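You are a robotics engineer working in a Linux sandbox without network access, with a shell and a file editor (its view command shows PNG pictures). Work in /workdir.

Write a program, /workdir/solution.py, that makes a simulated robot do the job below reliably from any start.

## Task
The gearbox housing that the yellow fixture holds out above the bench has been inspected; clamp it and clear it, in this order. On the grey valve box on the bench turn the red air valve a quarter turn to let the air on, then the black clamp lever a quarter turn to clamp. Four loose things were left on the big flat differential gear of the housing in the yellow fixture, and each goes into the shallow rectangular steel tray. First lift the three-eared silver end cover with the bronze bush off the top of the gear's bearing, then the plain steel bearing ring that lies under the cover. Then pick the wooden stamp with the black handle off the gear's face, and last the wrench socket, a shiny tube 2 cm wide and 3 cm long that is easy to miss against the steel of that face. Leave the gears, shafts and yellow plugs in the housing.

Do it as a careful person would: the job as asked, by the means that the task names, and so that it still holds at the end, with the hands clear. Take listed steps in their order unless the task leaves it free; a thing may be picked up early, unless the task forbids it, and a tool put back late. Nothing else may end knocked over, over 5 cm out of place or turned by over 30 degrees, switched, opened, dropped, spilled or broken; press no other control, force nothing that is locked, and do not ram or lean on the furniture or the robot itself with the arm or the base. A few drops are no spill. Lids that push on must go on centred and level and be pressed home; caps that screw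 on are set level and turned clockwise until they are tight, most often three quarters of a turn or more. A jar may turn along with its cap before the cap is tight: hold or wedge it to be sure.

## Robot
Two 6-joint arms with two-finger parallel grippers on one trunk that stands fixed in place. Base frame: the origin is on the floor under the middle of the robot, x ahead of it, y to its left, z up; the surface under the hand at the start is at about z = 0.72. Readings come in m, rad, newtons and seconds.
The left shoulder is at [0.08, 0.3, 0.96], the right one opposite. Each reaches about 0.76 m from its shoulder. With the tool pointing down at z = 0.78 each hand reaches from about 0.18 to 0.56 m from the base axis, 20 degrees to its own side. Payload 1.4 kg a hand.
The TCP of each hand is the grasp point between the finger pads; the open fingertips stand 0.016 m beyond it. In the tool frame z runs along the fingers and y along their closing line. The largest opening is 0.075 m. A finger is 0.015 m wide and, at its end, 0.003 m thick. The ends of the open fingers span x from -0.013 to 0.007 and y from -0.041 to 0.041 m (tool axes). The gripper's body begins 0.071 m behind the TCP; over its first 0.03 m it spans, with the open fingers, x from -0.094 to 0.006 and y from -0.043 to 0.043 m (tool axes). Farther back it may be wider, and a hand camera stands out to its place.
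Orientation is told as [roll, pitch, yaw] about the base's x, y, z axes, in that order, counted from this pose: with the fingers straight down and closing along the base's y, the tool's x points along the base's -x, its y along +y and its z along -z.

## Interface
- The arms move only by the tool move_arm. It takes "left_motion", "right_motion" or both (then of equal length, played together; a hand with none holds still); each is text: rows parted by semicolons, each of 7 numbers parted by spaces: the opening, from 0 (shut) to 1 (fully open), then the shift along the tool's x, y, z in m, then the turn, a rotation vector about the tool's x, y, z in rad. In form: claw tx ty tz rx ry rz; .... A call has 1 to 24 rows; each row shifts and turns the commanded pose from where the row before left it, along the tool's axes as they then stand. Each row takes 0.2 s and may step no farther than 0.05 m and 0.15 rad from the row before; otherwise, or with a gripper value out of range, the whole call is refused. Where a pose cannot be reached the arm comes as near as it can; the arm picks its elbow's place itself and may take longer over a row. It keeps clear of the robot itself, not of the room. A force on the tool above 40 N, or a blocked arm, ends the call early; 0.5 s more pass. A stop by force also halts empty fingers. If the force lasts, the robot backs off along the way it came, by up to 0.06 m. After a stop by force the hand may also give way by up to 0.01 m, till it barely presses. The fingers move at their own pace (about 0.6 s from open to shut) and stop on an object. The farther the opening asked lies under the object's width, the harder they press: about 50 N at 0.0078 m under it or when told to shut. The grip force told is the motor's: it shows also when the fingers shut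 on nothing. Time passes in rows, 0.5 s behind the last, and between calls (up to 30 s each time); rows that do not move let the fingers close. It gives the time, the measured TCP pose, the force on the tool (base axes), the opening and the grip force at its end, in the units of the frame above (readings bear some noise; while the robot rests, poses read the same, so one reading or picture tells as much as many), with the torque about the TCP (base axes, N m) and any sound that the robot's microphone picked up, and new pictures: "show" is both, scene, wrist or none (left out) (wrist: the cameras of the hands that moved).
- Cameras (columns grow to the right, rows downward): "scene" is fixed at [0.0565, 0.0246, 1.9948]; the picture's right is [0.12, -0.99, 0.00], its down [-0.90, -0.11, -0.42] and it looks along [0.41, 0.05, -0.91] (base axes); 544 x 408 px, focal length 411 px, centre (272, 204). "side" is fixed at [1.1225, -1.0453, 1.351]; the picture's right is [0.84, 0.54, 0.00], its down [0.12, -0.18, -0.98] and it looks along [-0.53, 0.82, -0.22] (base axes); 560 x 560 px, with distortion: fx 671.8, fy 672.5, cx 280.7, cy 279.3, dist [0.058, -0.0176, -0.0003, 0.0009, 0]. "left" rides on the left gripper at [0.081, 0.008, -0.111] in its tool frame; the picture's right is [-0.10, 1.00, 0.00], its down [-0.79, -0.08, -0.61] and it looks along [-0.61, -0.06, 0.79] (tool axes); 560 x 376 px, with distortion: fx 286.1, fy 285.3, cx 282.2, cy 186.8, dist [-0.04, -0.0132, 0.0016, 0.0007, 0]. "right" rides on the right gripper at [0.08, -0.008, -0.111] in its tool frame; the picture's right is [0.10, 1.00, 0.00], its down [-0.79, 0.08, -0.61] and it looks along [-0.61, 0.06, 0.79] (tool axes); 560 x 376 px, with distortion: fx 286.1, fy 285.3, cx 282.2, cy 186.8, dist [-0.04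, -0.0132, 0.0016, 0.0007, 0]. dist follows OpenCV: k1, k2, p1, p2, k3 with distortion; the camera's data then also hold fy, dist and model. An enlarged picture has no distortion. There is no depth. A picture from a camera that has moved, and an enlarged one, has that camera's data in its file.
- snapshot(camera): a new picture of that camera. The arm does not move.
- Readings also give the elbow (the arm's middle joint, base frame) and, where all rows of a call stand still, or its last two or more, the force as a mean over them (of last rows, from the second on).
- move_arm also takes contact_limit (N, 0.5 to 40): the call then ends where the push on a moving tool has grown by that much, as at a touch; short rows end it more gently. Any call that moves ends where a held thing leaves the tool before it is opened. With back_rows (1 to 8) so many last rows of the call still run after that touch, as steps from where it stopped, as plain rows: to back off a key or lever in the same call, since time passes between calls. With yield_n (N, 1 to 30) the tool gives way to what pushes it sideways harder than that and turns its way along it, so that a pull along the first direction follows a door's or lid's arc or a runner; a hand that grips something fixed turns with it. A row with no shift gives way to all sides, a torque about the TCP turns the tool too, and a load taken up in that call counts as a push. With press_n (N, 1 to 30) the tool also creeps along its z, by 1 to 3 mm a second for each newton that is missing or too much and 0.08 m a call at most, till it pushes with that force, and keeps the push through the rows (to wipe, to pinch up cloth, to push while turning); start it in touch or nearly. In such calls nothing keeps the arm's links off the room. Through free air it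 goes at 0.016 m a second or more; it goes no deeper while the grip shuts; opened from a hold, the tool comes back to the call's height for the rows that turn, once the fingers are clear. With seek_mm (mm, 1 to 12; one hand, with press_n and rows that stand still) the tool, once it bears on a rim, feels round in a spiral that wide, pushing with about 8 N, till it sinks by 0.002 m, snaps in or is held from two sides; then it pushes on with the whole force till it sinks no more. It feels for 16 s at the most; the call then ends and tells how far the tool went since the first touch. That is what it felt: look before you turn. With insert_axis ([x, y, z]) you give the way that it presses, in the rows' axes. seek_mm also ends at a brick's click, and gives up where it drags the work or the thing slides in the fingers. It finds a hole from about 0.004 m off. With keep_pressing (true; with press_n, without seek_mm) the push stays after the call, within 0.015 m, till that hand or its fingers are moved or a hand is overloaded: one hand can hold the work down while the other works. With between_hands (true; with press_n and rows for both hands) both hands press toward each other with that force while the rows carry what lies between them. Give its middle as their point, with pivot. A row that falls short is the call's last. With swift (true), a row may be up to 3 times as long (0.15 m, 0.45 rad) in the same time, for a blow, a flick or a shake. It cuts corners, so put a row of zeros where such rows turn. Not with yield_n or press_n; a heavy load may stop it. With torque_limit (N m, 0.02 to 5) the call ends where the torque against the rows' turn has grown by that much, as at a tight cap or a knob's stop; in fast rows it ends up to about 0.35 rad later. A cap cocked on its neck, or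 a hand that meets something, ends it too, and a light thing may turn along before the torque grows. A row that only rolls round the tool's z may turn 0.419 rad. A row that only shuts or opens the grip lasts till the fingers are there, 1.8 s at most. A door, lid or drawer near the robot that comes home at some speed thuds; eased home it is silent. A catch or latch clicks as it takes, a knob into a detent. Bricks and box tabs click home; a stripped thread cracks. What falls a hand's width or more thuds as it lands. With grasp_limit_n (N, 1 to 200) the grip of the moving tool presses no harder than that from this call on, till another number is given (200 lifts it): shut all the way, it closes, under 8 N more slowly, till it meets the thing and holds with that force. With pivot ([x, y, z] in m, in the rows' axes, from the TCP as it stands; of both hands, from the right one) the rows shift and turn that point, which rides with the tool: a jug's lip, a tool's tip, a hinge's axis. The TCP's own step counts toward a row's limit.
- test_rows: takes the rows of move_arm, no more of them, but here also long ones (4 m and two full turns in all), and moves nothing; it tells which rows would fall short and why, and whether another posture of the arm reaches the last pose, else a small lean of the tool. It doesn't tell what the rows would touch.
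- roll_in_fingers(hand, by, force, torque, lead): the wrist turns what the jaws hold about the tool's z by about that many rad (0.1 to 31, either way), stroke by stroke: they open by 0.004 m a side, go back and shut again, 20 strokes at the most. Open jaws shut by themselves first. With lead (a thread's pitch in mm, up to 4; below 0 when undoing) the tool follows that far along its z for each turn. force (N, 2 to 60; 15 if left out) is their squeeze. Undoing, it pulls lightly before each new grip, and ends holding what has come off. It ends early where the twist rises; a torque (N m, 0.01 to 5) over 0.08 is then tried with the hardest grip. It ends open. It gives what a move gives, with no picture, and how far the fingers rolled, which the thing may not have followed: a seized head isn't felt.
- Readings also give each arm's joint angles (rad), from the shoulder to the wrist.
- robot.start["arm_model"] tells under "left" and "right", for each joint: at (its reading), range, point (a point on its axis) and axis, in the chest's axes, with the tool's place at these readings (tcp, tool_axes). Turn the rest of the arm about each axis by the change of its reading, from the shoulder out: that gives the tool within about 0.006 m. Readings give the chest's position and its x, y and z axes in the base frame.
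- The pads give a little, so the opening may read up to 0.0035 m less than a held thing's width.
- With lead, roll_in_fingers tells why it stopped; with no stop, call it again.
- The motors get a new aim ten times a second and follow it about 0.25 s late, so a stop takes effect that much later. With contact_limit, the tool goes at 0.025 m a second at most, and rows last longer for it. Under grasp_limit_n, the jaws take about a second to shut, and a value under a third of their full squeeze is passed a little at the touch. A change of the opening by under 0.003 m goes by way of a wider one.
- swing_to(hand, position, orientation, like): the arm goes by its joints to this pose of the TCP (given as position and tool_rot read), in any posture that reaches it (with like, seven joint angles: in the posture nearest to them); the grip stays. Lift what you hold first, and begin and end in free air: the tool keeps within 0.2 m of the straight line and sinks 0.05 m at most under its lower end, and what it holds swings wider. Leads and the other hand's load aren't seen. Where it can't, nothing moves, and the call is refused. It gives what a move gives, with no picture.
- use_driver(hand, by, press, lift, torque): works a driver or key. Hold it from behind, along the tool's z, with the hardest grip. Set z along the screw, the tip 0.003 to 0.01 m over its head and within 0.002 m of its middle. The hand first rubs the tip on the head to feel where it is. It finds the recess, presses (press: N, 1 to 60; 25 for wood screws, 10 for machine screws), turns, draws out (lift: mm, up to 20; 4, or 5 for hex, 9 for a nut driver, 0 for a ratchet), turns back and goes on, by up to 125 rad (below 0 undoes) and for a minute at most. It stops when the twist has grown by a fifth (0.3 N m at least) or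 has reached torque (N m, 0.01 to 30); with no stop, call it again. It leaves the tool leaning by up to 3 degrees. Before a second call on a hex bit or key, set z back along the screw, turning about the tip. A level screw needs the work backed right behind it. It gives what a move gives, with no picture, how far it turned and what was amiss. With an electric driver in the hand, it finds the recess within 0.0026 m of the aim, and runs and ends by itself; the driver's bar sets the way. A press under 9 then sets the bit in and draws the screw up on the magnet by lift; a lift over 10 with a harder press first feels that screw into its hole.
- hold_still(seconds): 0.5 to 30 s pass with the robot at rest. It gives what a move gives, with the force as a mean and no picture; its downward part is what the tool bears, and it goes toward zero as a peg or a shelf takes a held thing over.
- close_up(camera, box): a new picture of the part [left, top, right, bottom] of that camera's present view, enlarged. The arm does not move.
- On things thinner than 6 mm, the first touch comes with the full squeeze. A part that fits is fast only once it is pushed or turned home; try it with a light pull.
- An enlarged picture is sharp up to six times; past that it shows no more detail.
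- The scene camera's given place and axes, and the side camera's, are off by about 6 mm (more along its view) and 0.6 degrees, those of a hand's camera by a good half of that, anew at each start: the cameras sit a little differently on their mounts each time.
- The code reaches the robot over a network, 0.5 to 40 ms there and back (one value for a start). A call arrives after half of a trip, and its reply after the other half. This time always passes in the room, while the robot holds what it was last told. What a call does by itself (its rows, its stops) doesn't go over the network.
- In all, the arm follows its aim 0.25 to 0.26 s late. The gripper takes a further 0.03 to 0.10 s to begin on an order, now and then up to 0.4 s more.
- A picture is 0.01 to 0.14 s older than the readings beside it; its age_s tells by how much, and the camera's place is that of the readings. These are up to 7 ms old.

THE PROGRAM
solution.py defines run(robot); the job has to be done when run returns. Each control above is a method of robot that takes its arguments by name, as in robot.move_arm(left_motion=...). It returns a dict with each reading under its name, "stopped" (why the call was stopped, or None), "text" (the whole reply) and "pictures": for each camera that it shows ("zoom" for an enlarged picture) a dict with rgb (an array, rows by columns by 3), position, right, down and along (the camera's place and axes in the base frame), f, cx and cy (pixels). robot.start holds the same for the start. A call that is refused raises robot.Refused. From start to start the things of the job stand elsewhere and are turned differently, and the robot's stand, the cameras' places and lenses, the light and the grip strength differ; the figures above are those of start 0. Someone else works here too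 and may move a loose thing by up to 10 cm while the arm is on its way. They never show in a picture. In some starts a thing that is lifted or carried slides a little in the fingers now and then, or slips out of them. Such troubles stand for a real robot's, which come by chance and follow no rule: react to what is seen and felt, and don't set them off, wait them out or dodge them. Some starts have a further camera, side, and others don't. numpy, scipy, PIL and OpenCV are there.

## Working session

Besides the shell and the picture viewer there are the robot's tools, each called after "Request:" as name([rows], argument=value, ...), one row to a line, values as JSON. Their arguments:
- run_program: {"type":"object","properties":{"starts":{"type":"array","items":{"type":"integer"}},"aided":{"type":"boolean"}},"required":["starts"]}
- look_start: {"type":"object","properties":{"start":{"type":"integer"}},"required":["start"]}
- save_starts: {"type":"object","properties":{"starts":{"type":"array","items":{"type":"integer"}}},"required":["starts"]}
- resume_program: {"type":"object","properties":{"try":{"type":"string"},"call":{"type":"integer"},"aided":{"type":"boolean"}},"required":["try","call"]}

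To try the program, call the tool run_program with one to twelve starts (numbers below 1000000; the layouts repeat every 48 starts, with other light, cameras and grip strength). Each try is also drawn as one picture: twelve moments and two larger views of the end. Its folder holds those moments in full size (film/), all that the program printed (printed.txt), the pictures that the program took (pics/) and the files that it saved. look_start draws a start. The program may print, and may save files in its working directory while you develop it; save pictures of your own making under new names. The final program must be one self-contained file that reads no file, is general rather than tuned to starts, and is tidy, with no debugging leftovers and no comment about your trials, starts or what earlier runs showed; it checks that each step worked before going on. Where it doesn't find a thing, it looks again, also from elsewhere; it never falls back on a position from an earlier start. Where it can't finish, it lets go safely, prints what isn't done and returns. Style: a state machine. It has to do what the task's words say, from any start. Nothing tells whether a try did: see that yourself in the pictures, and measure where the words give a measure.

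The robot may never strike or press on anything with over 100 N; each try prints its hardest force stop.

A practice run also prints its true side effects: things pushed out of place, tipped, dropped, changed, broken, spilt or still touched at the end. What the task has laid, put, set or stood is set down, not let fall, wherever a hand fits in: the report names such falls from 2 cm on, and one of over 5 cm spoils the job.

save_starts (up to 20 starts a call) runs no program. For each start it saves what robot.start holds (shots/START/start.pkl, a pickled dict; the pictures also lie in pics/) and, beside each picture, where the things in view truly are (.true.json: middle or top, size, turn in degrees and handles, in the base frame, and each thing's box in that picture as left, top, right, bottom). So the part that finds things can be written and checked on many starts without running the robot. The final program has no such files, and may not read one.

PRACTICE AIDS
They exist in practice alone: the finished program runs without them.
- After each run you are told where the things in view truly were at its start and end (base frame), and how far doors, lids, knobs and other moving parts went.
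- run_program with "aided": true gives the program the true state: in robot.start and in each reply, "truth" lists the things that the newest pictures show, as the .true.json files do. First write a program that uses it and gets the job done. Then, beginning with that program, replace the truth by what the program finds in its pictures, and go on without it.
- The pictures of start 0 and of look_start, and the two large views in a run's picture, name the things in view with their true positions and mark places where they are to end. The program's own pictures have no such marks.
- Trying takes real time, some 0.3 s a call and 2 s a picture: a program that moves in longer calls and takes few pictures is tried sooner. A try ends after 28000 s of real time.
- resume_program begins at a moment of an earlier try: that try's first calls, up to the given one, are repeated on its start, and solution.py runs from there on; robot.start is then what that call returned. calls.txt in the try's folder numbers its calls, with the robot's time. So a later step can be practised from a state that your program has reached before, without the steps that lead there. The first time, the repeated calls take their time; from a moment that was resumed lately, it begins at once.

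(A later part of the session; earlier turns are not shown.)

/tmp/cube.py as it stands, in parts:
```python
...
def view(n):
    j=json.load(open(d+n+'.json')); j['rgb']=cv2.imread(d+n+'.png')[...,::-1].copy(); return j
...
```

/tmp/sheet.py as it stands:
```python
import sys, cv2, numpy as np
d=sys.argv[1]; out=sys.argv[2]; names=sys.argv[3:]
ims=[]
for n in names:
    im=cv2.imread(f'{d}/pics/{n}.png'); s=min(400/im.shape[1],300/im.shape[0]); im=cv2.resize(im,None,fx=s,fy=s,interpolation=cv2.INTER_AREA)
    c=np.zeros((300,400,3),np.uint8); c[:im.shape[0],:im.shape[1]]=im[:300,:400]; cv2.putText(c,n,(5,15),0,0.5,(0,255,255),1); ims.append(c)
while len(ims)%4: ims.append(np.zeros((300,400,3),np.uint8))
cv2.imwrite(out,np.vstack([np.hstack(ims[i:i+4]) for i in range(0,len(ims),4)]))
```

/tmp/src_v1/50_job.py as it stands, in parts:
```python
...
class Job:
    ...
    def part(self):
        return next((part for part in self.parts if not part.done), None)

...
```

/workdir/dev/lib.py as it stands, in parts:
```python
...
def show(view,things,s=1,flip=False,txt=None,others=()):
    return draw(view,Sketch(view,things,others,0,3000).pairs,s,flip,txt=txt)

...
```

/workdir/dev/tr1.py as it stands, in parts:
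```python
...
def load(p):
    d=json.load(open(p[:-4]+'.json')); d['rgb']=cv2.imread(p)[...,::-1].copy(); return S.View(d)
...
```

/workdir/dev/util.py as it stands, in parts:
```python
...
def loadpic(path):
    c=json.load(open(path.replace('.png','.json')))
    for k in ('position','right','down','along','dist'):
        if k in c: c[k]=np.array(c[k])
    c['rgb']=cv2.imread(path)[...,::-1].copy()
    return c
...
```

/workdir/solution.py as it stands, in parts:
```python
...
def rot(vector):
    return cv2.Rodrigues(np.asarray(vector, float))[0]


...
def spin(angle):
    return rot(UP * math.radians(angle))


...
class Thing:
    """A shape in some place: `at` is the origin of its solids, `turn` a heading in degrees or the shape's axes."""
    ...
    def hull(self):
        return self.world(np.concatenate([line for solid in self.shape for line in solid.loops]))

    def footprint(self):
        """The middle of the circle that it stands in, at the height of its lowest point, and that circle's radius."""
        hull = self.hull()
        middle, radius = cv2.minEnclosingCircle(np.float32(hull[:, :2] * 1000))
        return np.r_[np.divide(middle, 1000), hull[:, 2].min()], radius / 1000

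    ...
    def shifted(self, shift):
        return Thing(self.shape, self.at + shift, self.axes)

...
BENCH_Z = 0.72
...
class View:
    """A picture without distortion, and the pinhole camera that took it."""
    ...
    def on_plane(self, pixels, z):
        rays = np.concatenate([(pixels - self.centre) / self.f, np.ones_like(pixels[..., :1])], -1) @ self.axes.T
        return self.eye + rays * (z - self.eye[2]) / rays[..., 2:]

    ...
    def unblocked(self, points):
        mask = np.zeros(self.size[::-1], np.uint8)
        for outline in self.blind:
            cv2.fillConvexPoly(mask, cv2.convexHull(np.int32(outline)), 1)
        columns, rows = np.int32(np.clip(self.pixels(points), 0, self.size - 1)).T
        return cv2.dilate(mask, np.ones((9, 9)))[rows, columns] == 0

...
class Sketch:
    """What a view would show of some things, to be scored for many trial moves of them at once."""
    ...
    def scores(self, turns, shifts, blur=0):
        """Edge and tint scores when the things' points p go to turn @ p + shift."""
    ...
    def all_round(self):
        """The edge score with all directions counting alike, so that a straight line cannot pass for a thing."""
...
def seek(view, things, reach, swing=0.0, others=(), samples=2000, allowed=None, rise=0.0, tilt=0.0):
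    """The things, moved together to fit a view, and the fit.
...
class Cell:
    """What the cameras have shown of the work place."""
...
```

```bash
cd /workdir; cat dev/u7.py | head -50; sed -n 1,40p dev/lib.py; sed -n 1636,1740p solution.py
```

```text
from lib import *
import sys
class R: pass
r=R(); r.start=load(8043)[0]; cell=Cell(r,[])
P={'socket':cell.socket,'inspection stamp':cell.stamp,'bearing outer ring':cell.ring}
for f in sorted(glob.glob('../runs/0[5-8]*/log.txt'))[int(sys.argv[1])::2]:
    T=open(f).read(); L=re.findall(r'recognise (socket|inspection stamp|bearing outer ring) \d+ spot \[(.*?)\] foot \[(.*?)\] tilt (\d+) e (\S+)',T)
    Z=sorted(glob.glob(f[:-7]+'pics/*_zoom.png'))
    if not L or not Z: continue
    V=[]
    for z in Z[5:]:
        c=json.load(open(z[:-3]+'json')); ray=np.array(c['along'])+np.array(c['right'])*(272-c['cx'])/c['f']+np.array(c['down'])*(204-c['cy'])/c['f']; s=(0.72-c['position'][2])/ray[2]
        V.append((z,c['position']+s*ray,s*np.linalg.norm(ray)*204/c['f']))
    done=[]; out=[]
    for name,spot,foot,tilt,e in L:
        spot=np.array(spot.split(),float)/1000; foot=np.array(foot.split(),float)/1000
        m=[z for z,c,rad in V if np.linalg.norm(c-spot)<0.008 and rad<0.11]
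        if not m or any(np.linalg.norm(spot-d)<0.03 for d in done): continue
        done.append(spot); tr=[np.array(x.split(),float)/1000 for x in re.findall('TRUTH '+name+r' \[(.*?)\]',T)]
        t,s=recognise(View(loadpic(m[0])),P[name],spot,0.03,[TRUNK])
        out.append('%s%s t%s %s>%.2f'%(name[-5:],'+' if min(np.linalg.norm((x-foot)[:2]) for x in tr)<0.03 else '-',tilt,e,s))
    print(f.split('/')[2].replace('start',''),'; '.join(out),flush=True)
import glob as _g
for _f in sorted(_g.glob('/workdir/src/*.py')): exec(compile(open(_f).read(),_f,'exec'))
from util import load,loadpic,sheet
import glob,time,pickle,json
np.set_printoptions(suppress=True,linewidth=200,precision=4)
def draw(view,pairs,s=1,flip=False,col=(255,0,0),im=None,txt=None):
    if im is None: im=cv2.resize(view.rgb,None,fx=s,fy=s,interpolation=cv2.INTER_CUBIC) if s!=1 else view.rgb.copy()
    if pairs is not None and len(pairs):
      for u,v in np.rint((view.pixels(pairs[:,0])+0.5)*s-0.5).astype(int):
        if 0<=u<im.shape[1] and 0<=v<im.shape[0]: im[v,u]=col; im[v,max(u-1,0)]=col
    if flip: im=im[::-1,::-1].copy()
    if txt: cv2.putText(im,txt,(4,16),0,0.5,(255,255,0),1,cv2.LINE_AA)
    return im
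def truth_things(T):
    g=np.array(T['bearing outer ring']['centre']); yaw=T['bearing outer ring']['yaw']+90
    gear=Thing(GEAR+HOUSING,[g[0],g[1],FACE_Z],yaw)
    foot=lambda n:[*T[n]['centre'][:2],T[n]['foot_top_z'][0]]
    return dict(gear=gear,ring=Thing(RING,foot('bearing outer ring')),cover=Thing(COVER,foot('bearing end cover'),yaw+60),
      stamp=Thing(STAMP,foot('inspection stamp'),T['inspection stamp']['yaw']),socket=Thing(SOCKET,foot('socket')),
      tray=Thing(TRAY,foot('steel drip tray'),T['steel drip tray']['yaw']),box=Thing(VALVE_BOX,T['red air valve']['pivot'],yaw),
      red=Thing(lever('red'),T['red air valve']['pivot'],yaw-90),black=Thing(lever('black'),T['black clamp lever']['pivot'],yaw))

def show(view,things,s=1,flip=False,txt=None,others=()):
    return draw(view,Sketch(view,things,others,0,3000).pairs,s,flip,txt=txt)

SH={'COVER':COVER,'RING':RING,'STAMP':STAMP,'SOCKET':SOCKET,'TRAY':TRAY,'VALVE_BOX':VALVE_BOX,'gear':GEAR+HOUSING,'red':lever('red'),'black':lever('black')}
def loadlook(f):
    L=pickle.load(open(f,'rb')); rgb=cv2.imdecode(L['jpg'],1)
    a=L['axes']; v=View(dict(position=L['eye'],right=a[:,0],down=a[:,1],along=a[:,2],f=L['f'],cx=L['centre'][0]+.5,cy=L['centre'][1]+.5,rgb=rgb))
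    L['view']=v; L['th']=[Thing(SH[n],at,yaw) for n,at,yaw in L['things']]; L['names']=[t[0] for t in L['things']]; L['file']=f
    return L
def crop(view,things,box,s,txt=None):
    im=show(view,things,s); x0,y0,x1,y1=box; im=im[y0*s:y1*s,x0*s:x1*s][::-1,::-1].copy()
    if txt: cv2.putText(im,txt,(4,16),0,0.5,(255,255,0),1,cv2.LINE_AA)
    return im
        self.back_out()
        return self.resume

    def search(self):
        """Look from above for a part that is not where it was; failing that, at the gear again, then from low down."""
        cell, part = self.cell, self.cell.next_part()
        above = ((cell.close_up(spot, reach + 0.06), spot, reach) for spot, reach in self.likely_spots(part))
        rounds = [above, self.low_sights()] if part.searches else [above]
        found = len(part.searches) < 5 and any(cell.find_fallen(part, sights) for sights in rounds)
        part.searches.append(found)
        if found:
            return self.view_astray if part.place == 'astray' else self.resume
        if part.searches.count(False) > 1:
            return self.give_up
        part.place, part.thing = 'gear', part.stood
        return self.view_gear

    def view_astray(self):
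        """Look at a fallen part from near, and decide how to pinch it unless it has landed in the tray."""
        hand, part = self.hand, self.cell.next_part()
        hand.claw, high = 1.0, part.thing.at[2] > HIGH_UP
        if high:
            hand.site = 'gear'
            hand.travel(*self.ways.upward())
            self.register_gear()
        else:
            self.view_tray(*self.ways.downward())
        try:
            if high:
                hand.travel(self.ways.over_gear(part, self.tries))
            else:
                hand.travel(*self.ways.downward(), self.ways.over_bench(part.thing))
                spot = np.r_[part.thing.footprint()[0][:2], BENCH_Z]
                part.thing = self.cell.recognise(hand.look(), part, spot, 0.025)[0] or part.thing
            self.track(part, *((0.01, 8, 0.015, 0.25) if high else (0.02, 8, 0.006, 0.33)))
            if self.cell.in_tray(part.thing):
                part.place = 'tray'
                return self.resume
            self.grip = self.ways.plan_pinch(part)
        except Trouble:
            part.ruled_out.append(part.thing)
            raise
        return self.pinch

    def pinch(self):
        """Come at a fallen part along the fingers, mending the aim from the hand's pictures, and shut them."""
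        hand, part, goal = self.hand, self.grip.part, self.grip.pose
        hand.claw = self.grip.opening / FULL_OPENING
        hand.travel(entry(goal))
        for back in (0.07, 0.04):
            pose = goal.backed(back)
            hand.follow([self.ways.over_rim(pose) if hand.site == 'gear' else pose], back / 4)
            goal = Pose(goal.at + self.track(part, back / 6, 0, back / 15, 0.25), goal.axes)
        hand.creep(goal.backed(0.04))
        self.grip = self.grip._replace(pose=goal)
        self.reach_in()
        return self.lift

    def give_up(self):
        """Back out, and set what the hand holds down on the bench before the housing."""
        with contextlib.suppress(Trouble, self.robot.Refused):
            if self.hand:
                self.back_out()
            if self.hand and self.hand.laden:
                way = self.ways.downward()
                self.hand.travel(*way)
                self.set_down(self.ways.plan_place(self.grip, Thing(TRAY, np.r_[way[-1].at[:2], BENCH_Z]))[0])

    # ---- what the states share

    def overviews(self):
        """New overviews, with the raised arm swung farther out of the way for each."""
        for pose in self.ways.lookouts():
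            way = [*self.ways.upward()[:-1], pose]
            if np.linalg.norm(pose.at - self.hand.pose().at) > 0.06:
                self.hand.travel(*way)
            yield self.cell.overview()

    def likely_spots(self, part):
        """Where a part may have got to, each with a reach. A lying socket is too like the gear to be told on it."""
        cell, spots = self.cell, []
        for view in self.overviews():
            cell.find_tray(view)
            for spot in islice(cell.changes(part), 4):
                if all(np.linalg.norm(spot - other) > 0.005 for other in spots):
                    spots.append(spot)
                    yield spot, 0.03
        if part.thing and part.thing.at[2] < HIGH_UP:
            yield np.r_[part.thing.footprint()[0][:2], BENCH_Z], 0.04
        if part is not cell.socket:
            yield cell.gear.at, 0.09

    def low_sights(self):
        """The hand's own views of the bench before the housing, which may hide it from above."""
        self.hand.claw = 1.0
        self.view_tray(*self.ways.downward())
        for y in (-0.18, -0.05, 0.08):
            patch = Thing([Solid((0, 20), 85)], self.cell.gear.world([-0.2, y, BENCH_Z - FACE_Z]))
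            self.hand.travel(*self.ways.downward(), self.ways.over_bench(patch))
            yield self.hand.look(), patch.at, 0.085

    def register_gear(self):
        cell = self.cell
        small = cell.things_on('gear', cell.cover, cell.ring, cell.stamp)
        return self.hand.register([cell.gear, *cell.things_on('gear', cell.socket)], small)
```

```bash
cd /workdir; sed -n 901,985p solution.py; grep -n -A6 "^COVER" solution.py; python /tmp/sheet.py runs/088_start9001 /tmp/s2.png 135_zoom 157_zoom 177_left 181_left 185_zoom 187_left 195_zoom 211_left
```

```text
                           [Pinch(0, 14, 19), Pinch(0, 14, 28, (0, 0, 1))])
        self.parts = [self.cover, self.ring, self.stamp, self.socket]
        self.gear = self.box = self.tray = self.levers = None
        self.scene = View(robot.start['pictures']['scene'])
        self.backdrop = np.full(self.scene.rgb.shape, np.nan)

    def next_part(self):
        return next((part for part in self.parts if part.place in ('gear', 'astray')), None)

    def things_on(self, place, *but):
        return [part.thing for part in self.parts if part.thing and part.place == place and part not in but]

    def accounted_for(self, part):
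        return self.things_on('tray') + part.ruled_out

    def fixed(self, shape):
        return Thing(shape, self.gear.at, self.gear.yaw)

    def in_tray(self, thing):
        return (np.abs(self.tray.local(thing.hull())) < np.r_[TRAY[0].half + TRAY[0].radius + 0.002, 0.1]).all()

    def room_for_tray(self, points):
        """On the bench, and off the valve box and the blue tray, whose outlines are much like the steel tray's."""
        gaps = np.minimum(self.box.distance(points), self.fixed(BLUE_TRAY).distance(points))
        return (self.fixed(BENCH).distance(points) < 0.01) & (gaps > 0.073)

    # ---- pictures

    def snapshot(self, camera):
        return View(self.robot.snapshot(camera=camera)['pictures'][camera])

    def overview(self):
        self.scene = self.snapshot('scene')
        return self.scene

    def views(self):
        """The overview, and then what each other camera shows."""
        yield self.scene
        yield from (self.snapshot(camera) for camera in self.robot.start['pictures'] if camera != 'scene')

    def close_up(self, point, radius):
        scene = self.scene
        half = radius * scene.f / np.linalg.norm(point - scene.eye) * scene.size / scene.size[1]
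        corner = np.clip(scene.pixels(point) - half, 0, scene.size - 2 * half)
        box = [int(value) for value in (*corner, *(corner + 2 * half))]
        return View(self.robot.close_up(camera='scene', box=box)['pictures']['zoom'])

    def bare_detail(self):
        """The detail of the overview, with no numbers where the arms are."""
        arms = self.scene.covered(ball for hand in self.hands for ball in hand.bulk())
        return np.where(arms[..., None], np.nan, self.scene.detail())

    def keep_backdrop(self):
        """Note how the work place looks, wherever the arms do not hide it."""
        now = self.bare_detail()
        self.backdrop = np.where(np.isnan(now), self.backdrop, now)

    def changes(self, part):
        """Spots on the bench where something of a part's size has come into the overview, the plainest first."""
        scene, now = self.scene, self.bare_detail()
        fresh = np.abs(now - self.backdrop)
        change = np.minimum(fresh, np.abs(now)) - 0.5 * cv2.dilate(np.nan_to_num(abs(self.backdrop)), np.ones((3, 3)))
        change = np.clip(np.nan_to_num(change.max(2)) - 3 * np.nanmedian(fresh), 0, 0.06)
        known = [(at + UP * 0.01, size + 0.01) for at, size in map(Thing.footprint, self.accounted_for(part))]
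        change[scene.covered(known + [(point, 0.009) for point in Sketch(scene, [self.tray]).pairs[:, 0]])] = 0
        size = Thing(part.shape, UP).footprint()[1] * scene.f / np.linalg.norm(self.tray.at - scene.eye)
        change = cv2.GaussianBlur(change, (0, 0), 0.75 * size + 1)
        rows, columns = np.nonzero((change > 0.005) & (change == cv2.dilate(change, np.ones((9, 9)))))
        for pixel in np.c_[columns, rows][np.argsort(-change[rows, columns])]:
            low, high = (scene.on_plane(pixel, z) - UP * 0.01 for z in (BENCH_Z + 0.01, FACE_Z))
            if self.fixed(BENCH).distance(low) < 0.01 < min(self.box.distance(low), self.fixed(BULGES).distance(high)):
                yield low

    # ---- finding things: each tells whether it did

    def find_box(self, view):
        found = []
        for pixel in patches(view.tint_map('red') > 0.5)[:8]:
            box = Thing(VALVE_BOX, view.on_plane(pixel, BENCH_Z + BOX_HEIGHT + 0.025) - UP * 0.025)
            things = [box, Thing(lever('red'), box.at, -90), Thing(lever('black'), box.world(BLACK_PIVOT))]
            found.append(seek(view, things, 0.035, 100, samples=5000))
        if not found:
            return False
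        things, _ = likeliest(found)
        view = self.close_up(things[0].world([0.02, -0.09, 0]), 0.16)
247:COVER = ([Solid((0, 8.5), 35, bore=15), Solid((8.5, 19), 27, bore=15), Solid((19, 31), 14.7, bore=11.7, tint='tan')]
248-         + [Solid((0, 8.5), 9, at=at, seen='ft', arc=(angle - 110, angle + 110)) for angle, at in EARS.items()]
249-         + [mark(z, 4.8, at=at) for at in EARS.values() for z in (0, 8.5)])
250-STAMP = [Solid((0, 3.5), 0, (24, 12), seen='f'), Solid((3.5, 18), 1, (24, 12), tint='tan'),
251-         Solid((18, 41), (7, 6.2), seen='s'), Solid((41, 54), (6.2, 12.3), seen='s'),
252-         Solid((54, 60), (12.3, 13), seen='s'), Solid((60, 68), (13, 8.3), seen='ts')]
253-SOCKET = [Solid((0, 28), 9.5)]
```

View /tmp/s2.png

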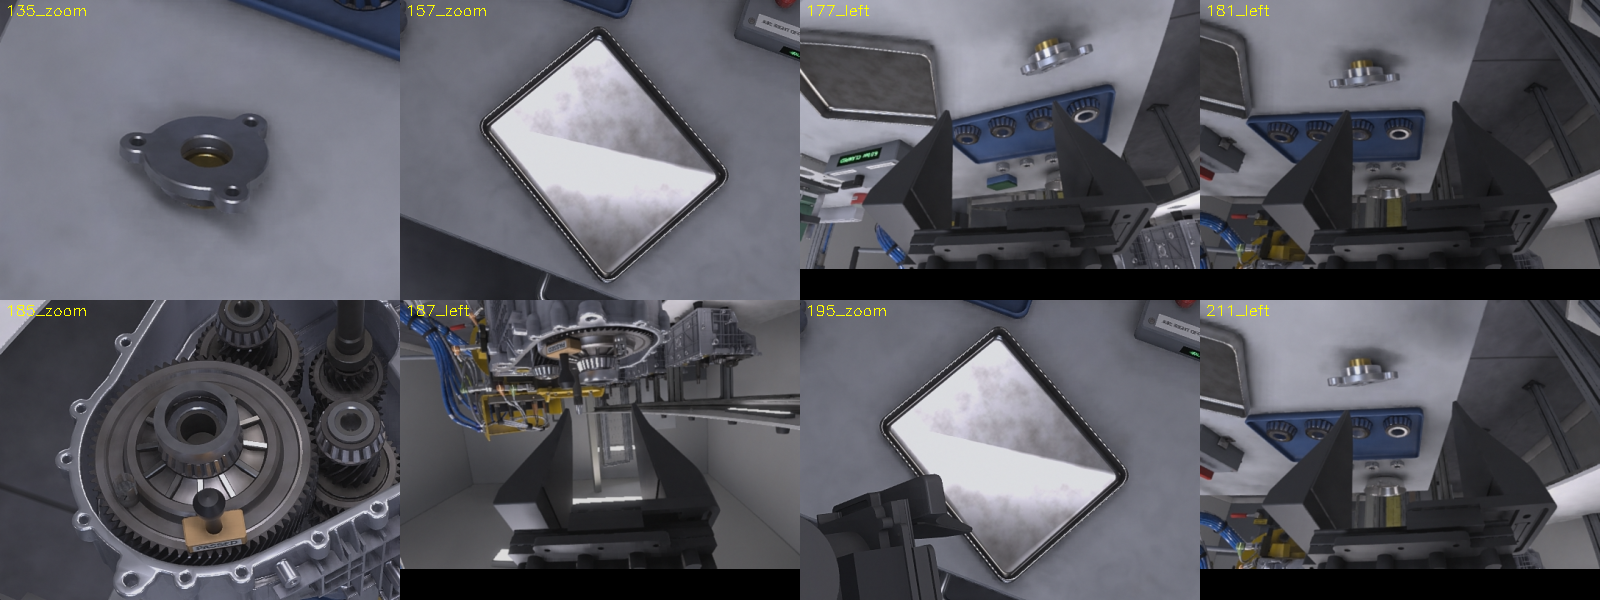

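```bash
cd /workdir/dev; nproc; cat > v1.py <<'EOF'
from lib import *
class R: pass
r=R(); r.start=load(8043)[0]; cell=Cell(r,[])
D='../runs/088_start9001/pics/'
def rec(view, part, spot, reach, others):
    steps = np.arange(-reach, reach + 0.001, 0.003)
    shifts = np.array([(x, y, 0) for x, y in product(steps, steps) if math.hypot(x, y) < reach + 0.005])
    turns, found = np.broadcast_to(np.eye(3), (len(shifts), 3, 3)), []
    for (tilt, twist), play in [(rest, 2) for rest in part.rests] + [(lean, 18) for lean in part.leans]:
        guesses = []
        for heading in range(0, 360, 15):
            thing = Thing(part.shape, spot, spin(heading) @ rot([0, math.radians(tilt), 0]) @ spin(twist))
            thing = thing.shifted(spot - thing.footprint()[0])
            merits = Sketch(view, [thing], most=150).scores(turns, shifts, 3.0)[0]
            guesses.append((merits.max(), thing.shifted(shifts[merits.argmax()]),heading))
        for m, thing,h in sorted(guesses, key=lambda guess: -guess[0])[:2]:
            (thing,), fit = seek(view, [thing], 0.005, 10, samples=1000, tilt=play)
            doubt = 0.005 * play + 0.3 * np.mean(~view.unblocked(thing.hull()))
            ar=Sketch(view, [thing]).all_round()
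            found.append((thing, min(fit.edges, ar) - doubt, 't%d w%d h%d m%.2f e%.2f a%.2f'%(tilt,twist,h,m,fit.edges,ar)))
    return sorted(found, key=lambda pair: -pair[1])
ims=[]
for n in ['135_zoom','164_zoom','177_left','181_left']:
    v=View(loadpic(D+n+'.png'))
    spot=v.on_plane(np.array([272.,204.]),BENCH_Z) if 'zoom' in n else np.array([0.459,0.267,BENCH_Z])
    F=rec(v,cell.cover,spot,0.03,[])
    print(n,spot)
    for t,s,x in F[:4]: print('  ',round(s,2),x,t.footprint()[0])
    im=show(v,[F[0][0]],1,txt=n); c=np.zeros((408,560,3),np.uint8); c[:im.shape[0],:im.shape[1]]=im; ims.append(c[:330,100:460])
cv2.imwrite('/tmp/s2.png',np.hstack(ims)[...,::-1])
EOF
time python v1.py; sed -n 355,400p ../solution.py; grep -n -A22 "def edge_map" ../solution.py
```

```text
2
135_zoom [0.4513 0.2818 0.72  ]
   0.51 t138 w22 h195 m0.19 e0.54 a0.52 [0.4401 0.2724 0.7194]
   0.51 t138 w22 h180 m0.19 e0.53 a0.52 [0.4403 0.2725 0.7195]
   0.46 t138 w31 h180 m0.17 e0.48 a0.47 [0.4415 0.2733 0.7183]
   0.43 t138 w31 h195 m0.22 e0.44 a0.45 [0.4418 0.2734 0.7187]
164_zoom [0.4467 0.2798 0.72  ]
   0.51 t138 w22 h180 m0.21 e0.52 a0.52 [0.4403 0.2724 0.7195]
   0.5 t138 w22 h195 m0.19 e0.52 a0.51 [0.4403 0.2725 0.7195]
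   0.5 t138 w31 h195 m0.21 e0.51 a0.51 [0.4409 0.2728 0.7177]
   0.48 t138 w31 h180 m0.20 e0.51 a0.49 [0.4412 0.2731 0.718 ]
177_left [0.459 0.267 0.72 ]
   0.38 t138 w22 h180 m0.16 e0.39 a0.42 [0.4714 0.26   0.7214]
   0.3 t138 w41 h180 m0.15 e0.37 a0.31 [0.4797 0.2598 0.7196]
   0.3 t138 w98 h180 m0.16 e0.33 a0.31 [0.4674 0.2625 0.7192]
   0.27 t138 w88 h180 m0.16 e0.28 a0.28 [0.4739 0.2574 0.7198]
181_left [0.459 0.267 0.72 ]
   0.35 t138 w31 h180 m0.13 e0.36 a0.36 [0.4623 0.2775 0.7186]
   0.34 t138 w60 h180 m0.16 e0.35 a0.36 [0.4717 0.2764 0.7202]
   0.32 t138 w88 h180 m0.14 e0.33 a0.44 [0.4634 0.2732 0.7195]
   0.3 t138 w50 h165 m0.14 e0.31 a0.38 [0.4845 0.2754 0.7203]
    def tint_map(self, tint):
        """From 0 to 1: how much each pixel has that colour."""
        if tint not in self.maps:
            red, green, blue = cv2.split(cv2.GaussianBlur(self.tone, (0, 0), 0.7))
            self.maps[tint] = {
                'tan': np.exp(-((red - green - 0.19) / 0.12) ** 2 - ((green - blue - 0.42) / 0.24) ** 2),
                'red': np.clip((red - green - np.abs(green - blue) - 0.15) / 0.3, 0, 1),
                'black': np.clip((-np.maximum(red, blue) - 0.15) / 0.5, 0, 1)}[tint]
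        return self.maps[tint]


class Sketch:
    """What a view would show of some things, to be scored for many trial moves of them at once."""

    def __init__(self, view, things, others=(), border=4, most=600):
        pairs, tints, spots = map(np.concatenate, zip(*(thing.sketch(view, 2.5) for thing in things)))
        free = view.shows(pairs[:, 0], border) & view.unblocked(pairs[:, 0])
        for thing in (*things, *others):
            free[free] = ~thing.hides(pairs[free, 0], view.eye)
        _, apart = np.unique(view.pixels(pairs[free, 0]) // 3 @ [1, 10000], return_index=True)
        kept = np.nonzero(free)[0][np.sort(apart)][::len(apart) // most + 1]
        self.view, self.pairs = view, pairs[kept]
        self.spots = {tint: spots[kept][tints[kept] == tint] for tint in sorted(set(tints[kept]) - {None})}

    def scores(self, turns, shifts, blur=0):
        """Edge and tint scores when the things' points p go to turn @ p + shift."""
        view = self.view
        matrices = np.float32(view.axes.T @ turns)
        offsets = np.float32((shifts - view.eye) @ view.axes)[..., None]

        def project(points):
            local = matrices @ np.float32(points.T) + offsets
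            scale = np.float32(view.f) / np.maximum(local[:, 2], 1e-3)
            return local[:, 0] * scale + np.float32(view.centre[0]), local[:, 1] * scale + np.float32(view.centre[1])

        if not len(self.pairs):
            return np.zeros((2, len(turns)))
        (u, v), (du, dv) = project(self.pairs[:, 0]), project(self.pairs[:, 1])
        du, dv = du - u, dv - v
        seen = cv2.remap(view.edge_map(blur), u, v, cv2.INTER_LINEAR)
        edges = (seen[..., 0] * (du * du - dv * dv) + seen[..., 1] * 2 * du * dv) / (du * du + dv * dv + 1e-9)
        tints = [cv2.remap(view.tint_map(tint), *project(spots), cv2.INTER_LINEAR).mean(1)
                 for tint, spots in self.spots.items()]
        return np.array([edges.mean(1), np.mean(tints, axis=0) if tints else np.zeros(len(turns))])

    def all_round(self):
344:    def edge_map(self, blur):
345-        """Edge strength, evened out over the picture, as a vector at twice the edge's angle."""
346-        if blur not in self.maps:
347-            tone = cv2.GaussianBlur(self.tone, (0, 0), 1.0)
348-            du, dv = cv2.Sobel(tone, -1, 1, 0) / 8, cv2.Sobel(tone, -1, 0, 1) / 8
349-            power = (du * du + dv * dv).mean(2)
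350-            scale = cv2.GaussianBlur(power, (0, 0), 2.5) + 0.5 * power + 0.012 ** 2
351-            vectors = np.dstack([(dv * dv - du * du).mean(2) / scale, (-2 * du * dv).mean(2) / scale])
352-            self.maps[blur] = cv2.GaussianBlur(vectors, (0, 0), blur) if blur else vectors
353-        return self.maps[blur]
354-
355-    def tint_map(self, tint):
356-        """From 0 to 1: how much each pixel has that colour."""
357-        if tint not in self.maps:
358-            red, green, blue = cv2.split(cv2.GaussianBlur(self.tone, (0, 0), 0.7))
359-            self.maps[tint] = {
360-                'tan': np.exp(-((red - green - 0.19) / 0.12) ** 2 - ((green - blue - 0.42) / 0.24) ** 2),
361-                'red': np.clip((red - green - np.abs(green - blue) - 0.15) / 0.3, 0, 1),
362-                'black': np.clip((-np.maximum(red, blue) - 0.15) / 0.5, 0, 1)}[tint]
363-        return self.maps[tint]
364-
365-
366-class Sketch:
real	1m1.683s
user	1m0.890s
sys	0m0.183s
```

View /tmp/s2.png

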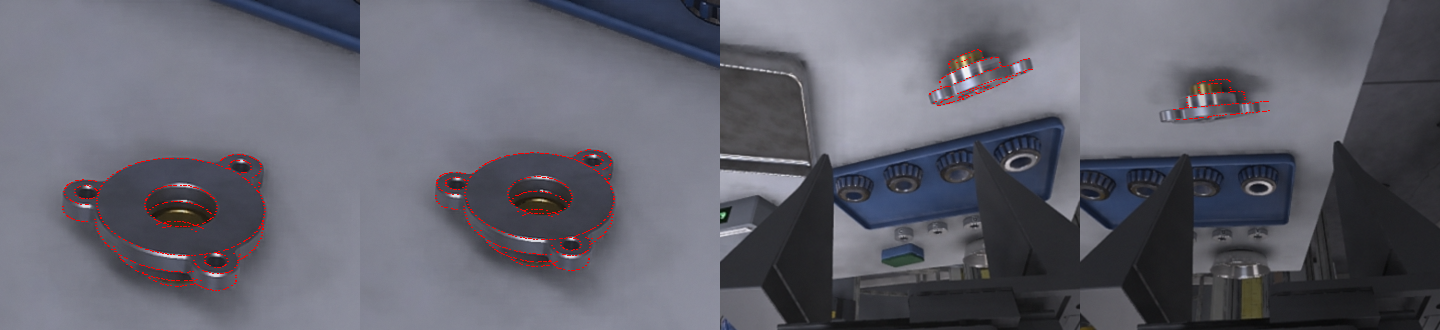

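```bash
cd /workdir; grep -n "^SURE" solution.py; grep -n -A16 "    def track" solution.py; grep -n -A16 "def over_bench" solution.py; grep -n -A6 "    def recognise" solution.py; grep -n -A42 "def plan_pinch" solution.py; grep -n -A32 "    def run" solution.py; grep -n -A16 "    def resume" solution.py; grep -n -A22 "    def recover" solution.py; grep -n "ruled_out\|searches" solution.py
```

```text
845:SURE = 0.45  # the likeness from which a fallen part is taken to be itself
1754:    def track(self, part, reach, swing, rise, least):
1755-        """Find a fallen part again in the hand's picture. Gives how far it is from where it was thought to be."""
1756-        before, others = part.thing.at, [self.cell.gear, *self.cell.things_on('gear')]
1757-        (part.thing,), fit = seek(self.hand.look(), [part.thing], reach, swing, others, 20000, rise=rise)
1758-        if fit.edges < least:
1759-            raise Trouble('the %s is not where it was' % part.name)
1760-        return part.thing.at - before
1761-
1762-    def holding(self):
1763-        """Whether the jaws are as wide as the grip should have them, or hold anything at all in the air."""
1764-        width, (least, most) = self.hand.width(), self.grip.widths
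1765-        aloft = np.linalg.norm(self.hand.pose().at - self.grip.pose.at) > 0.02
1766-        return least < width < most or aloft and width > EMPTY
1767-
1768-    def check_hold(self):
1769-        if not self.holding():
1770-            raise Trouble('the %s has left the fingers' % self.grip.part.name)
1188:    def over_bench(self, thing):
1189-        """A pose that shows the hand's camera much of a thing on the bench, and keeps a held part well over it."""
1190-        hand, foot, hull, poses = self.hand, thing.footprint()[0], thing.hull(), []
1191-        present = angles_of(hand.pose().axes)[1]
1192-        for back, swing, dip in product((0.1, 0.06, 0.02, -0.04, -0.08), range(-60, 61, 20), range(46, 89, 6)):
1193-            heading = hand.heading_to(foot) + swing
1194-            pose = Pose(foot - level(heading) * back + UP * 0.16, attitude(heading, dip))
1195-            cost = 0.015 * abs(dip - present) + 4 * abs(back) if hand.laden else 0.004 * abs(dip - 70)
1196-            poses.append((hand.share_in_view(pose, hull) - cost - 0.003 * abs(swing), pose))
1197-        for _, pose in sorted(poses, key=lambda pair: -pair[0]):
1198-            if hand.clearance(*pose, FULL_OPENING, [TRUNK, self.cell.fixed(BULGES)]) > 0.025 and self.feasible(pose):
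1199-                return pose
1200-        raise Trouble('the %s hand cannot get over that part of the bench' % hand.side)
1201-
1202-    def grips(self, part, headings=None, slide=0, ignored=None):
1203-        """Ways to hold a part that stands on the gear, and to slide it some degrees round the gear's axis.
1204-
1055:    def recognise(self, view, part, spot, reach):
1056-        taken = [thing.plinth(30) for thing in self.accounted_for(part)]
1057-        return recognise(view, part, spot, reach, [self.box, self.fixed(GEAR + BLUE_TRAY), *taken])
1058-
1059-    def leaning_ring(self, view):
1060-        """How the ring would lean on its bearing after sliding off it, and how well that fits the view."""
1061-        slant = Thing(RING, self.gear.at + [0.023, 0, 0.033], rot([0, math.radians(41), 0]))
1291:    def plan_pinch(self, part):
1292-        """The way to take up a fallen part, as it lies, that leaves the most room round the hand."""
1293-        hand, cell, grips = self.hand, self.cell, []
1294-        if part.thing.at[2] > HIGH_UP:
1295-            dips, margin, near = range(0, 41, 5), -0.006, [cell.fixed(GEAR), *cell.things_on('gear')]
1296-        else:
1297-            dips, margin = range(48, 91, 6), 0.01
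1298-            near = [cell.fixed(BLUE_TRAY), Thing(TRAY_WALLS, cell.tray.at, cell.tray.yaw), cell.box, *cell.levers,
1299-                    *cell.things_on('tray')]
1300-        for rank, pinch in enumerate(part.pinches):
1301-            width, opening = pinch.width / 1000, pinch.opening()
1302-            for pose, cost in self.pinch_poses(part.thing, pinch, dips):
1303-                if self.feasible(pose, entry(pose)):
1304-                    way = way_in(pose)
1305-                    room = min(hand.clearance(way, pose.axes, opening, [part.thing, *near]).min(),
1306-                               hand.clearance(way, pose.axes, opening, [TRUNK, cell.fixed(BULGES)]).min() - margin)
1307-                    if room > 0.001:
1308-                        merit = min(room, 0.008) - cost - 0.002 * rank - shunned(part, pose.heading())
1309-                        grips.append(Grip(part, pose, opening, (max(width - 0.008, EMPTY), width + 0.008), merit))
1310-        if not grips:
1311-            raise Trouble('there is no room to take up the %s' % part.name)
1312-        return best(grips)
1313-
1314-    def spots_for(self, part, tray, bounds):
1315-        """The best spots for a part in a tray, and their merits: towards its corner, with room left for the rest."""
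1316-        spots = np.array([(x, y, 4) for x in range(-60, 61, 6) for y in range(-80, 81, 8)]) / 1000
1317-        bias, spots = 0.06 * spots[:, :2] @ (self.corners * part.corner), tray.world(spots)
1318-        room = np.min([thing.distance(spots + UP * 0.005) for thing in bounds], axis=0)
1319-        room[TRUNK.distance(spots + UP * 0.12) < 0.065] = -1
1320-        apart, size = np.linalg.norm(spots[:, None] - spots, axis=2), part.thing.footprint()[1]
1321-        free, least = np.minimum(room, apart - size), np.minimum(room - size, 0.008)
1322-        for other in (thing.footprint()[1] for thing in self.cell.things_on('gear')):
1323-            then = np.argmax(np.minimum(free - other, 0.008) + 0.06 * apart, axis=1)
1324-            least = np.minimum(least, free[np.arange(len(spots)), then] - other)
1325-            free = np.minimum(free, apart[then] - other)
1326-        merits = np.minimum(room - size, 0.01) + 2 * least + bias
1327-        top = np.argsort(-merits)[:40]
1328-        return spots[top], merits[top]
1329-
1330-    def plan_place(self, grip, tray):
1331-        """A pose that sets a held part down in a tray, and the part as it will then lie."""
1332-        hand, cell, part = self.hand, self.cell, grip.part
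1333-        foot, (held, steep, roll) = part.thing.footprint()[0], angles_of(grip.pose.axes)
1382:    def run(self):
1383-        state, visits = self.survey, collections.Counter()
1384-        while state:
1385-            step = state.__name__, self.turned, self.cell.next_part()
1386-            visits[step] = self.tries = visits[step] + 1
1387-            try:
1388-                state = state() if self.tries <= MOST_TRIES else self.give_up()
1389-            except (Trouble, self.robot.Refused) as trouble:
1390-                print('Setback: %s.' % trouble)
1391-                state = self.recover
1392-        left = [*LEVERS[self.turned:], *(part for part in self.cell.parts if part.place != 'tray')]
1393-        print('Not done: the %s.' % ', the '.join(step.name for step in left) if left else 'All done.')
1394-
1395-    # ---- states: finding the work
1396-
1397-    def survey(self):
1398-        cell = self.cell
1399-        for name, find in (('valve box', cell.find_box), ('gear', cell.find_gear), ('tray', cell.find_tray)):
1400-            if not any(map(find, cell.views())):
1401-                raise Trouble('the %s is not in sight' % name)
1402-        self.hand, picker = (min(self.hands, key=lambda hand: np.linalg.norm(hand.chain.shoulder - at))
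1403-                             for at in (cell.box.world(BLACK_PIVOT / 2), cell.gear.at))
1404-        self.ways = Ways(cell, picker)
1405-        return self.view_levers
1406-
1407-    def look_again(self):
1408-        """Swing the hands aside, outward and inward by turns, for new views."""
1409-        for hand in self.hands:
1410-            heading = hand.outward * (35 if self.tries % 2 else -25)
1411-            hand.travel(Pose(hand.chain.shoulder + level(heading) * 0.23 - UP * 0.05, attitude(heading, 85)))
1412-        self.cell.overview()
1413-        return self.survey
1414-
1415:    def resume(self):
1416-        """Go on with what is left."""
1417-        part = self.cell.next_part()
1418-        if self.turned < len(LEVERS):
1419-            return self.view_levers
1420-        if part is None:
1421-            return self.withdraw
1422-        if self.hand.laden:
1423-            return self.carry
1424-        return self.view_gear if part.place == 'gear' else self.search
1425-
1426-    # ---- states: the levers
1427-
1428-    def view_levers(self):
1429-        """See how far the lever that is next has been turned."""
1430-        hand, cell, (name, _, stop) = self.hand, self.cell, LEVERS[self.turned]
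1431-        hand.site, hand.claw = 'levers', 0.0
1633:    def recover(self):
1634-        if self.hand is None:
1635-            return self.look_again
1636-        self.back_out()
1637-        return self.resume
1638-
1639-    def search(self):
1640-        """Look from above for a part that is not where it was; failing that, at the gear again, then from low down."""
1641-        cell, part = self.cell, self.cell.next_part()
1642-        above = ((cell.close_up(spot, reach + 0.06), spot, reach) for spot, reach in self.likely_spots(part))
1643-        rounds = [above, self.low_sights()] if part.searches else [above]
1644-        found = len(part.searches) < 5 and any(cell.find_fallen(part, sights) for sights in rounds)
1645-        part.searches.append(found)
1646-        if found:
1647-            return self.view_astray if part.place == 'astray' else self.resume
1648-        if part.searches.count(False) > 1:
1649-            return self.give_up
1650-        part.place, part.thing = 'gear', part.stood
1651-        return self.view_gear
1652-
1653-    def view_astray(self):
1654-        """Look at a fallen part from near, and decide how to pinch it unless it has landed in the tray."""
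1655-        hand, part = self.hand, self.cell.next_part()
879:    searches: list = field(default_factory=list)   # whether each found it
880:    ruled_out: list = field(default_factory=list)  # what was mistaken for it, or could not be got at
914:        return self.things_on('tray') + part.ruled_out
1072:        found, most = None, SURE if part.thing is part.stood and not part.searches else 0.37
1083:            sure = most > SURE or not part.searches and part.thing and self.in_tray(part.thing)
1643:        rounds = [above, self.low_sights()] if part.searches else [above]
1644:        found = len(part.searches) < 5 and any(cell.find_fallen(part, sights) for sights in rounds)
1645:        part.searches.append(found)
1648:        if part.searches.count(False) > 1:
1676:            part.ruled_out.append(part.thing)
```

```bash
cd /workdir/dev; sed -n '1,/^ims=\[\]/p' v1.py > v2.py; cat >> v2.py <<'EOF'
v=View(loadpic(D+'135_zoom.png')); T0=rec(v,cell.cover,v.on_plane(np.array([272.,204.]),BENCH_Z),0.02,[])[0][0]
for n in ['151_left','154_left']:
    v=View(loadpic(D+n+'.png'))
    F=rec(v,cell.cover,np.array([0.459,0.267,BENCH_Z]),0.025,[])
    print(n)
    for t,s,x in F[:3]: print('  ',round(s,2),x,t.footprint()[0])
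    (t,),fit=seek(v,[T0],0.035,8,rise=0.006,samples=8000); print('  as from above',fit.edges,t.footprint()[0])
    (t2,),fit=seek(v,[T0],0.035,8,rise=0.006,samples=8000,tilt=4); print('  as from above, tilt',fit.edges,t2.footprint()[0])
    for th in (F[0][0],t):
        im=show(v,[th],2,txt=n); ims.append(im[120:340,380:740])
cv2.imwrite('/tmp/s2.png',np.hstack(ims)[...,::-1])
EOF
time python v2.py
```

```text
151_left
   0.23 t0 w0 h225 m0.20 e0.25 a0.24 [0.4705 0.264  0.7193]
   0.23 t0 w0 h105 m0.18 e0.24 a0.25 [0.4706 0.2644 0.7198]
   0.22 t138 w31 h300 m0.15 e0.23 a0.24 [0.4555 0.2554 0.7199]
  as from above 0.21137607097625732 [0.411  0.2887 0.7198]
  as from above, tilt 0.2052173912525177 [0.4117 0.2873 0.7101]
154_left
   0.22 t0 w0 h225 m0.18 e0.24 a0.23 [0.4704 0.2641 0.7193]
   0.22 t0 w0 h345 m0.18 e0.23 a0.23 [0.4708 0.2641 0.7194]
   0.21 t138 w31 h285 m0.14 e0.23 a0.22 [0.4563 0.2557 0.7205]
  as from above 0.20669375360012054 [0.4106 0.2879 0.7195]
  as from above, tilt 0.1769070327281952 [0.406  0.2977 0.7188]
real	0m31.002s
user	0m30.911s
sys	0m0.131s
```

View /tmp/s2.png

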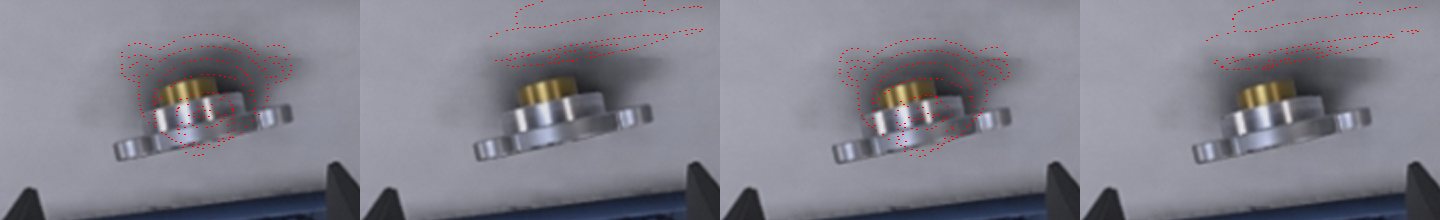

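```bash
cd /workdir/dev; cat ed.py; grep -n -A14 "^class Thing" ../solution.py; grep -n "^def unit" ../solution.py; grep -n -A28 "    def register(" ../solution.py; grep -n -A14 "def view_tray" ../solution.py; cat resume.json | head -c 600; echo; grep -n "hook\|resume" debug.py | head -20; cat /tmp/lg.sh; grep -n "^MOST_TRIES" ../solution.py
```

```text
def sub(f,a,b):
    f='/workdir/src/'+{'g':'10_geometry.py','s':'20_shapes.py','v':'30_vision.py','a':'40_arm.py','j':'70_job.py','c':'50_cell.py','w':'60_ways.py'}.get(f,f)
    s=open(f).read(); assert s.count(a)==1,(f,a,s.count(a)); open(f,'w').write(s.replace(a,b))
def between(f,a,z,b):
    f='/workdir/src/'+{'g':'10_geometry.py','s':'20_shapes.py','v':'30_vision.py','a':'40_arm.py','j':'70_job.py','c':'50_cell.py','w':'60_ways.py'}.get(f,f)
    s=open(f).read(); assert s.count(a)==1,(f,a,s.count(a)); i=s.index(a); k=s.index(z,i+1); open(f,'w').write(s[:i]+b+s[k:])
g,s,v,a,j,c,w='gsvajcw'
158:class Thing:
159-    """A shape in some place: `at` is the origin of its solids, `turn` a heading in degrees or the shape's axes."""
160-
161-    def __init__(self, shape, at, turn=0.0):
162-        self.shape, self.at = shape, np.array(at, float)
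163-        self.axes = turn if np.ndim(turn) else spin(turn)
164-        self.yaw, self.upright = bearing(self.axes[:, 0]), self.axes[2, 2] > 0.99
165-
166-    def world(self, local):
167-        return self.at + np.asarray(local, float) @ self.axes.T
168-
169-    def local(self, points):
170-        return (points - self.at) @ self.axes
171-
172-    def hull(self):
790:    def register(self, things, others=()):
791-        """Look at known things, which others may hide, and learn the hand's error from them. Gives the view."""
792-        view, belief = self.look(), self.beliefs[self.site]
793-        first = belief.angles is None
794-        belief.drift(self.angles())
795-        jacobian = np.c_[self.chain.forward(self.angles())[1], np.eye(6, 3)]
796-        spread = 2.5 * np.linalg.cholesky(jacobian @ belief.doubt @ jacobian.T)
797-        start = self.pose()
798-
799-        def search(*rough):
800-            pose = start
801-            for share, samples, border, most in (rough, (0.3, 1000, 4, 600)):
802-                sketch = Sketch(view.placed(pose.outward(self.mount)), things, others, border, most)
803-                fit = Fit(sketch, pose.at, share * spread, samples, 0.02 * share)
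804-                pose = fit.undone(pose)
805-            return pose, fit
806-
807-        found, fit = likeliest([search(share, 30000, -50, 200) for share in (0.8, 1, 1.3)] if first
808-                               else [search(1, 4000, -5, 200)])
809-        if fit.edges < (0.24 if first else 0.2):
810-            del self.beliefs[self.site]
811-            raise Trouble('the %s hand does not recognise what is before it' % self.side)
812-        move = np.r_[found.at - start.at, rotvec(found.axes @ start.axes.T)]
813-        belief.learn(jacobian, move, fit.sketch.information(found.at))
814-        return view.placed(self.pose().outward(self.mount))
815-
816-    def bulk(self):
817-        """Balls (centre, radius) that hold the whole arm."""
818-        tool = self.pose()
1749:    def view_tray(self, *way):
1750-        self.hand.site = 'tray'
1751-        self.hand.travel(*way, self.ways.over_bench(self.cell.tray))
1752-        return self.register_tray()
1753-
1754-    def track(self, part, reach, swing, rise, least):
1755-        """Find a fallen part again in the hand's picture. Gives how far it is from where it was thought to be."""
1756-        before, others = part.thing.at, [self.cell.gear, *self.cell.things_on('gear')]
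1757-        (part.thing,), fit = seek(self.hand.look(), [part.thing], reach, swing, others, 20000, rise=rise)
1758-        if fit.edges < least:
1759-            raise Trouble('the %s is not where it was' % part.name)
1760-        return part.thing.at - before
1761-
1762-    def holding(self):
1763-        """Whether the jaws are as wide as the grip should have them, or hold anything at all in the air."""
[{"run": "081_start8039", "time": 214.1, "laid": [[0.4, -0.001]]}, {"run": "081_start8043", "time": 129.5, "laid": []}, {"run": "081_start8055", "time": 466.1, "laid": [[0.355, -0.118], [0.3, -0.185]], "place": "gear"}, {"run": "081_start8043", "time": 399.9, "laid": [], "searches": [true]}]
#!/bin/sh
# usage: lg.sh run [pattern-from]
L=$(find /workdir/runs/$1* -name log.txt | head -1)
awk "/${2:-STATE}/{f=1} f" $L | sed 's/  */ /g; s/ off \[.*//; s/ lag .* w / w /; s/ elbow.*//; s/ real [0-9]*$//; s/ F \[.*//' | grep -v "seek other\|seek steel" | cut -c1-150
1368:MOST_TRIES = 8
```

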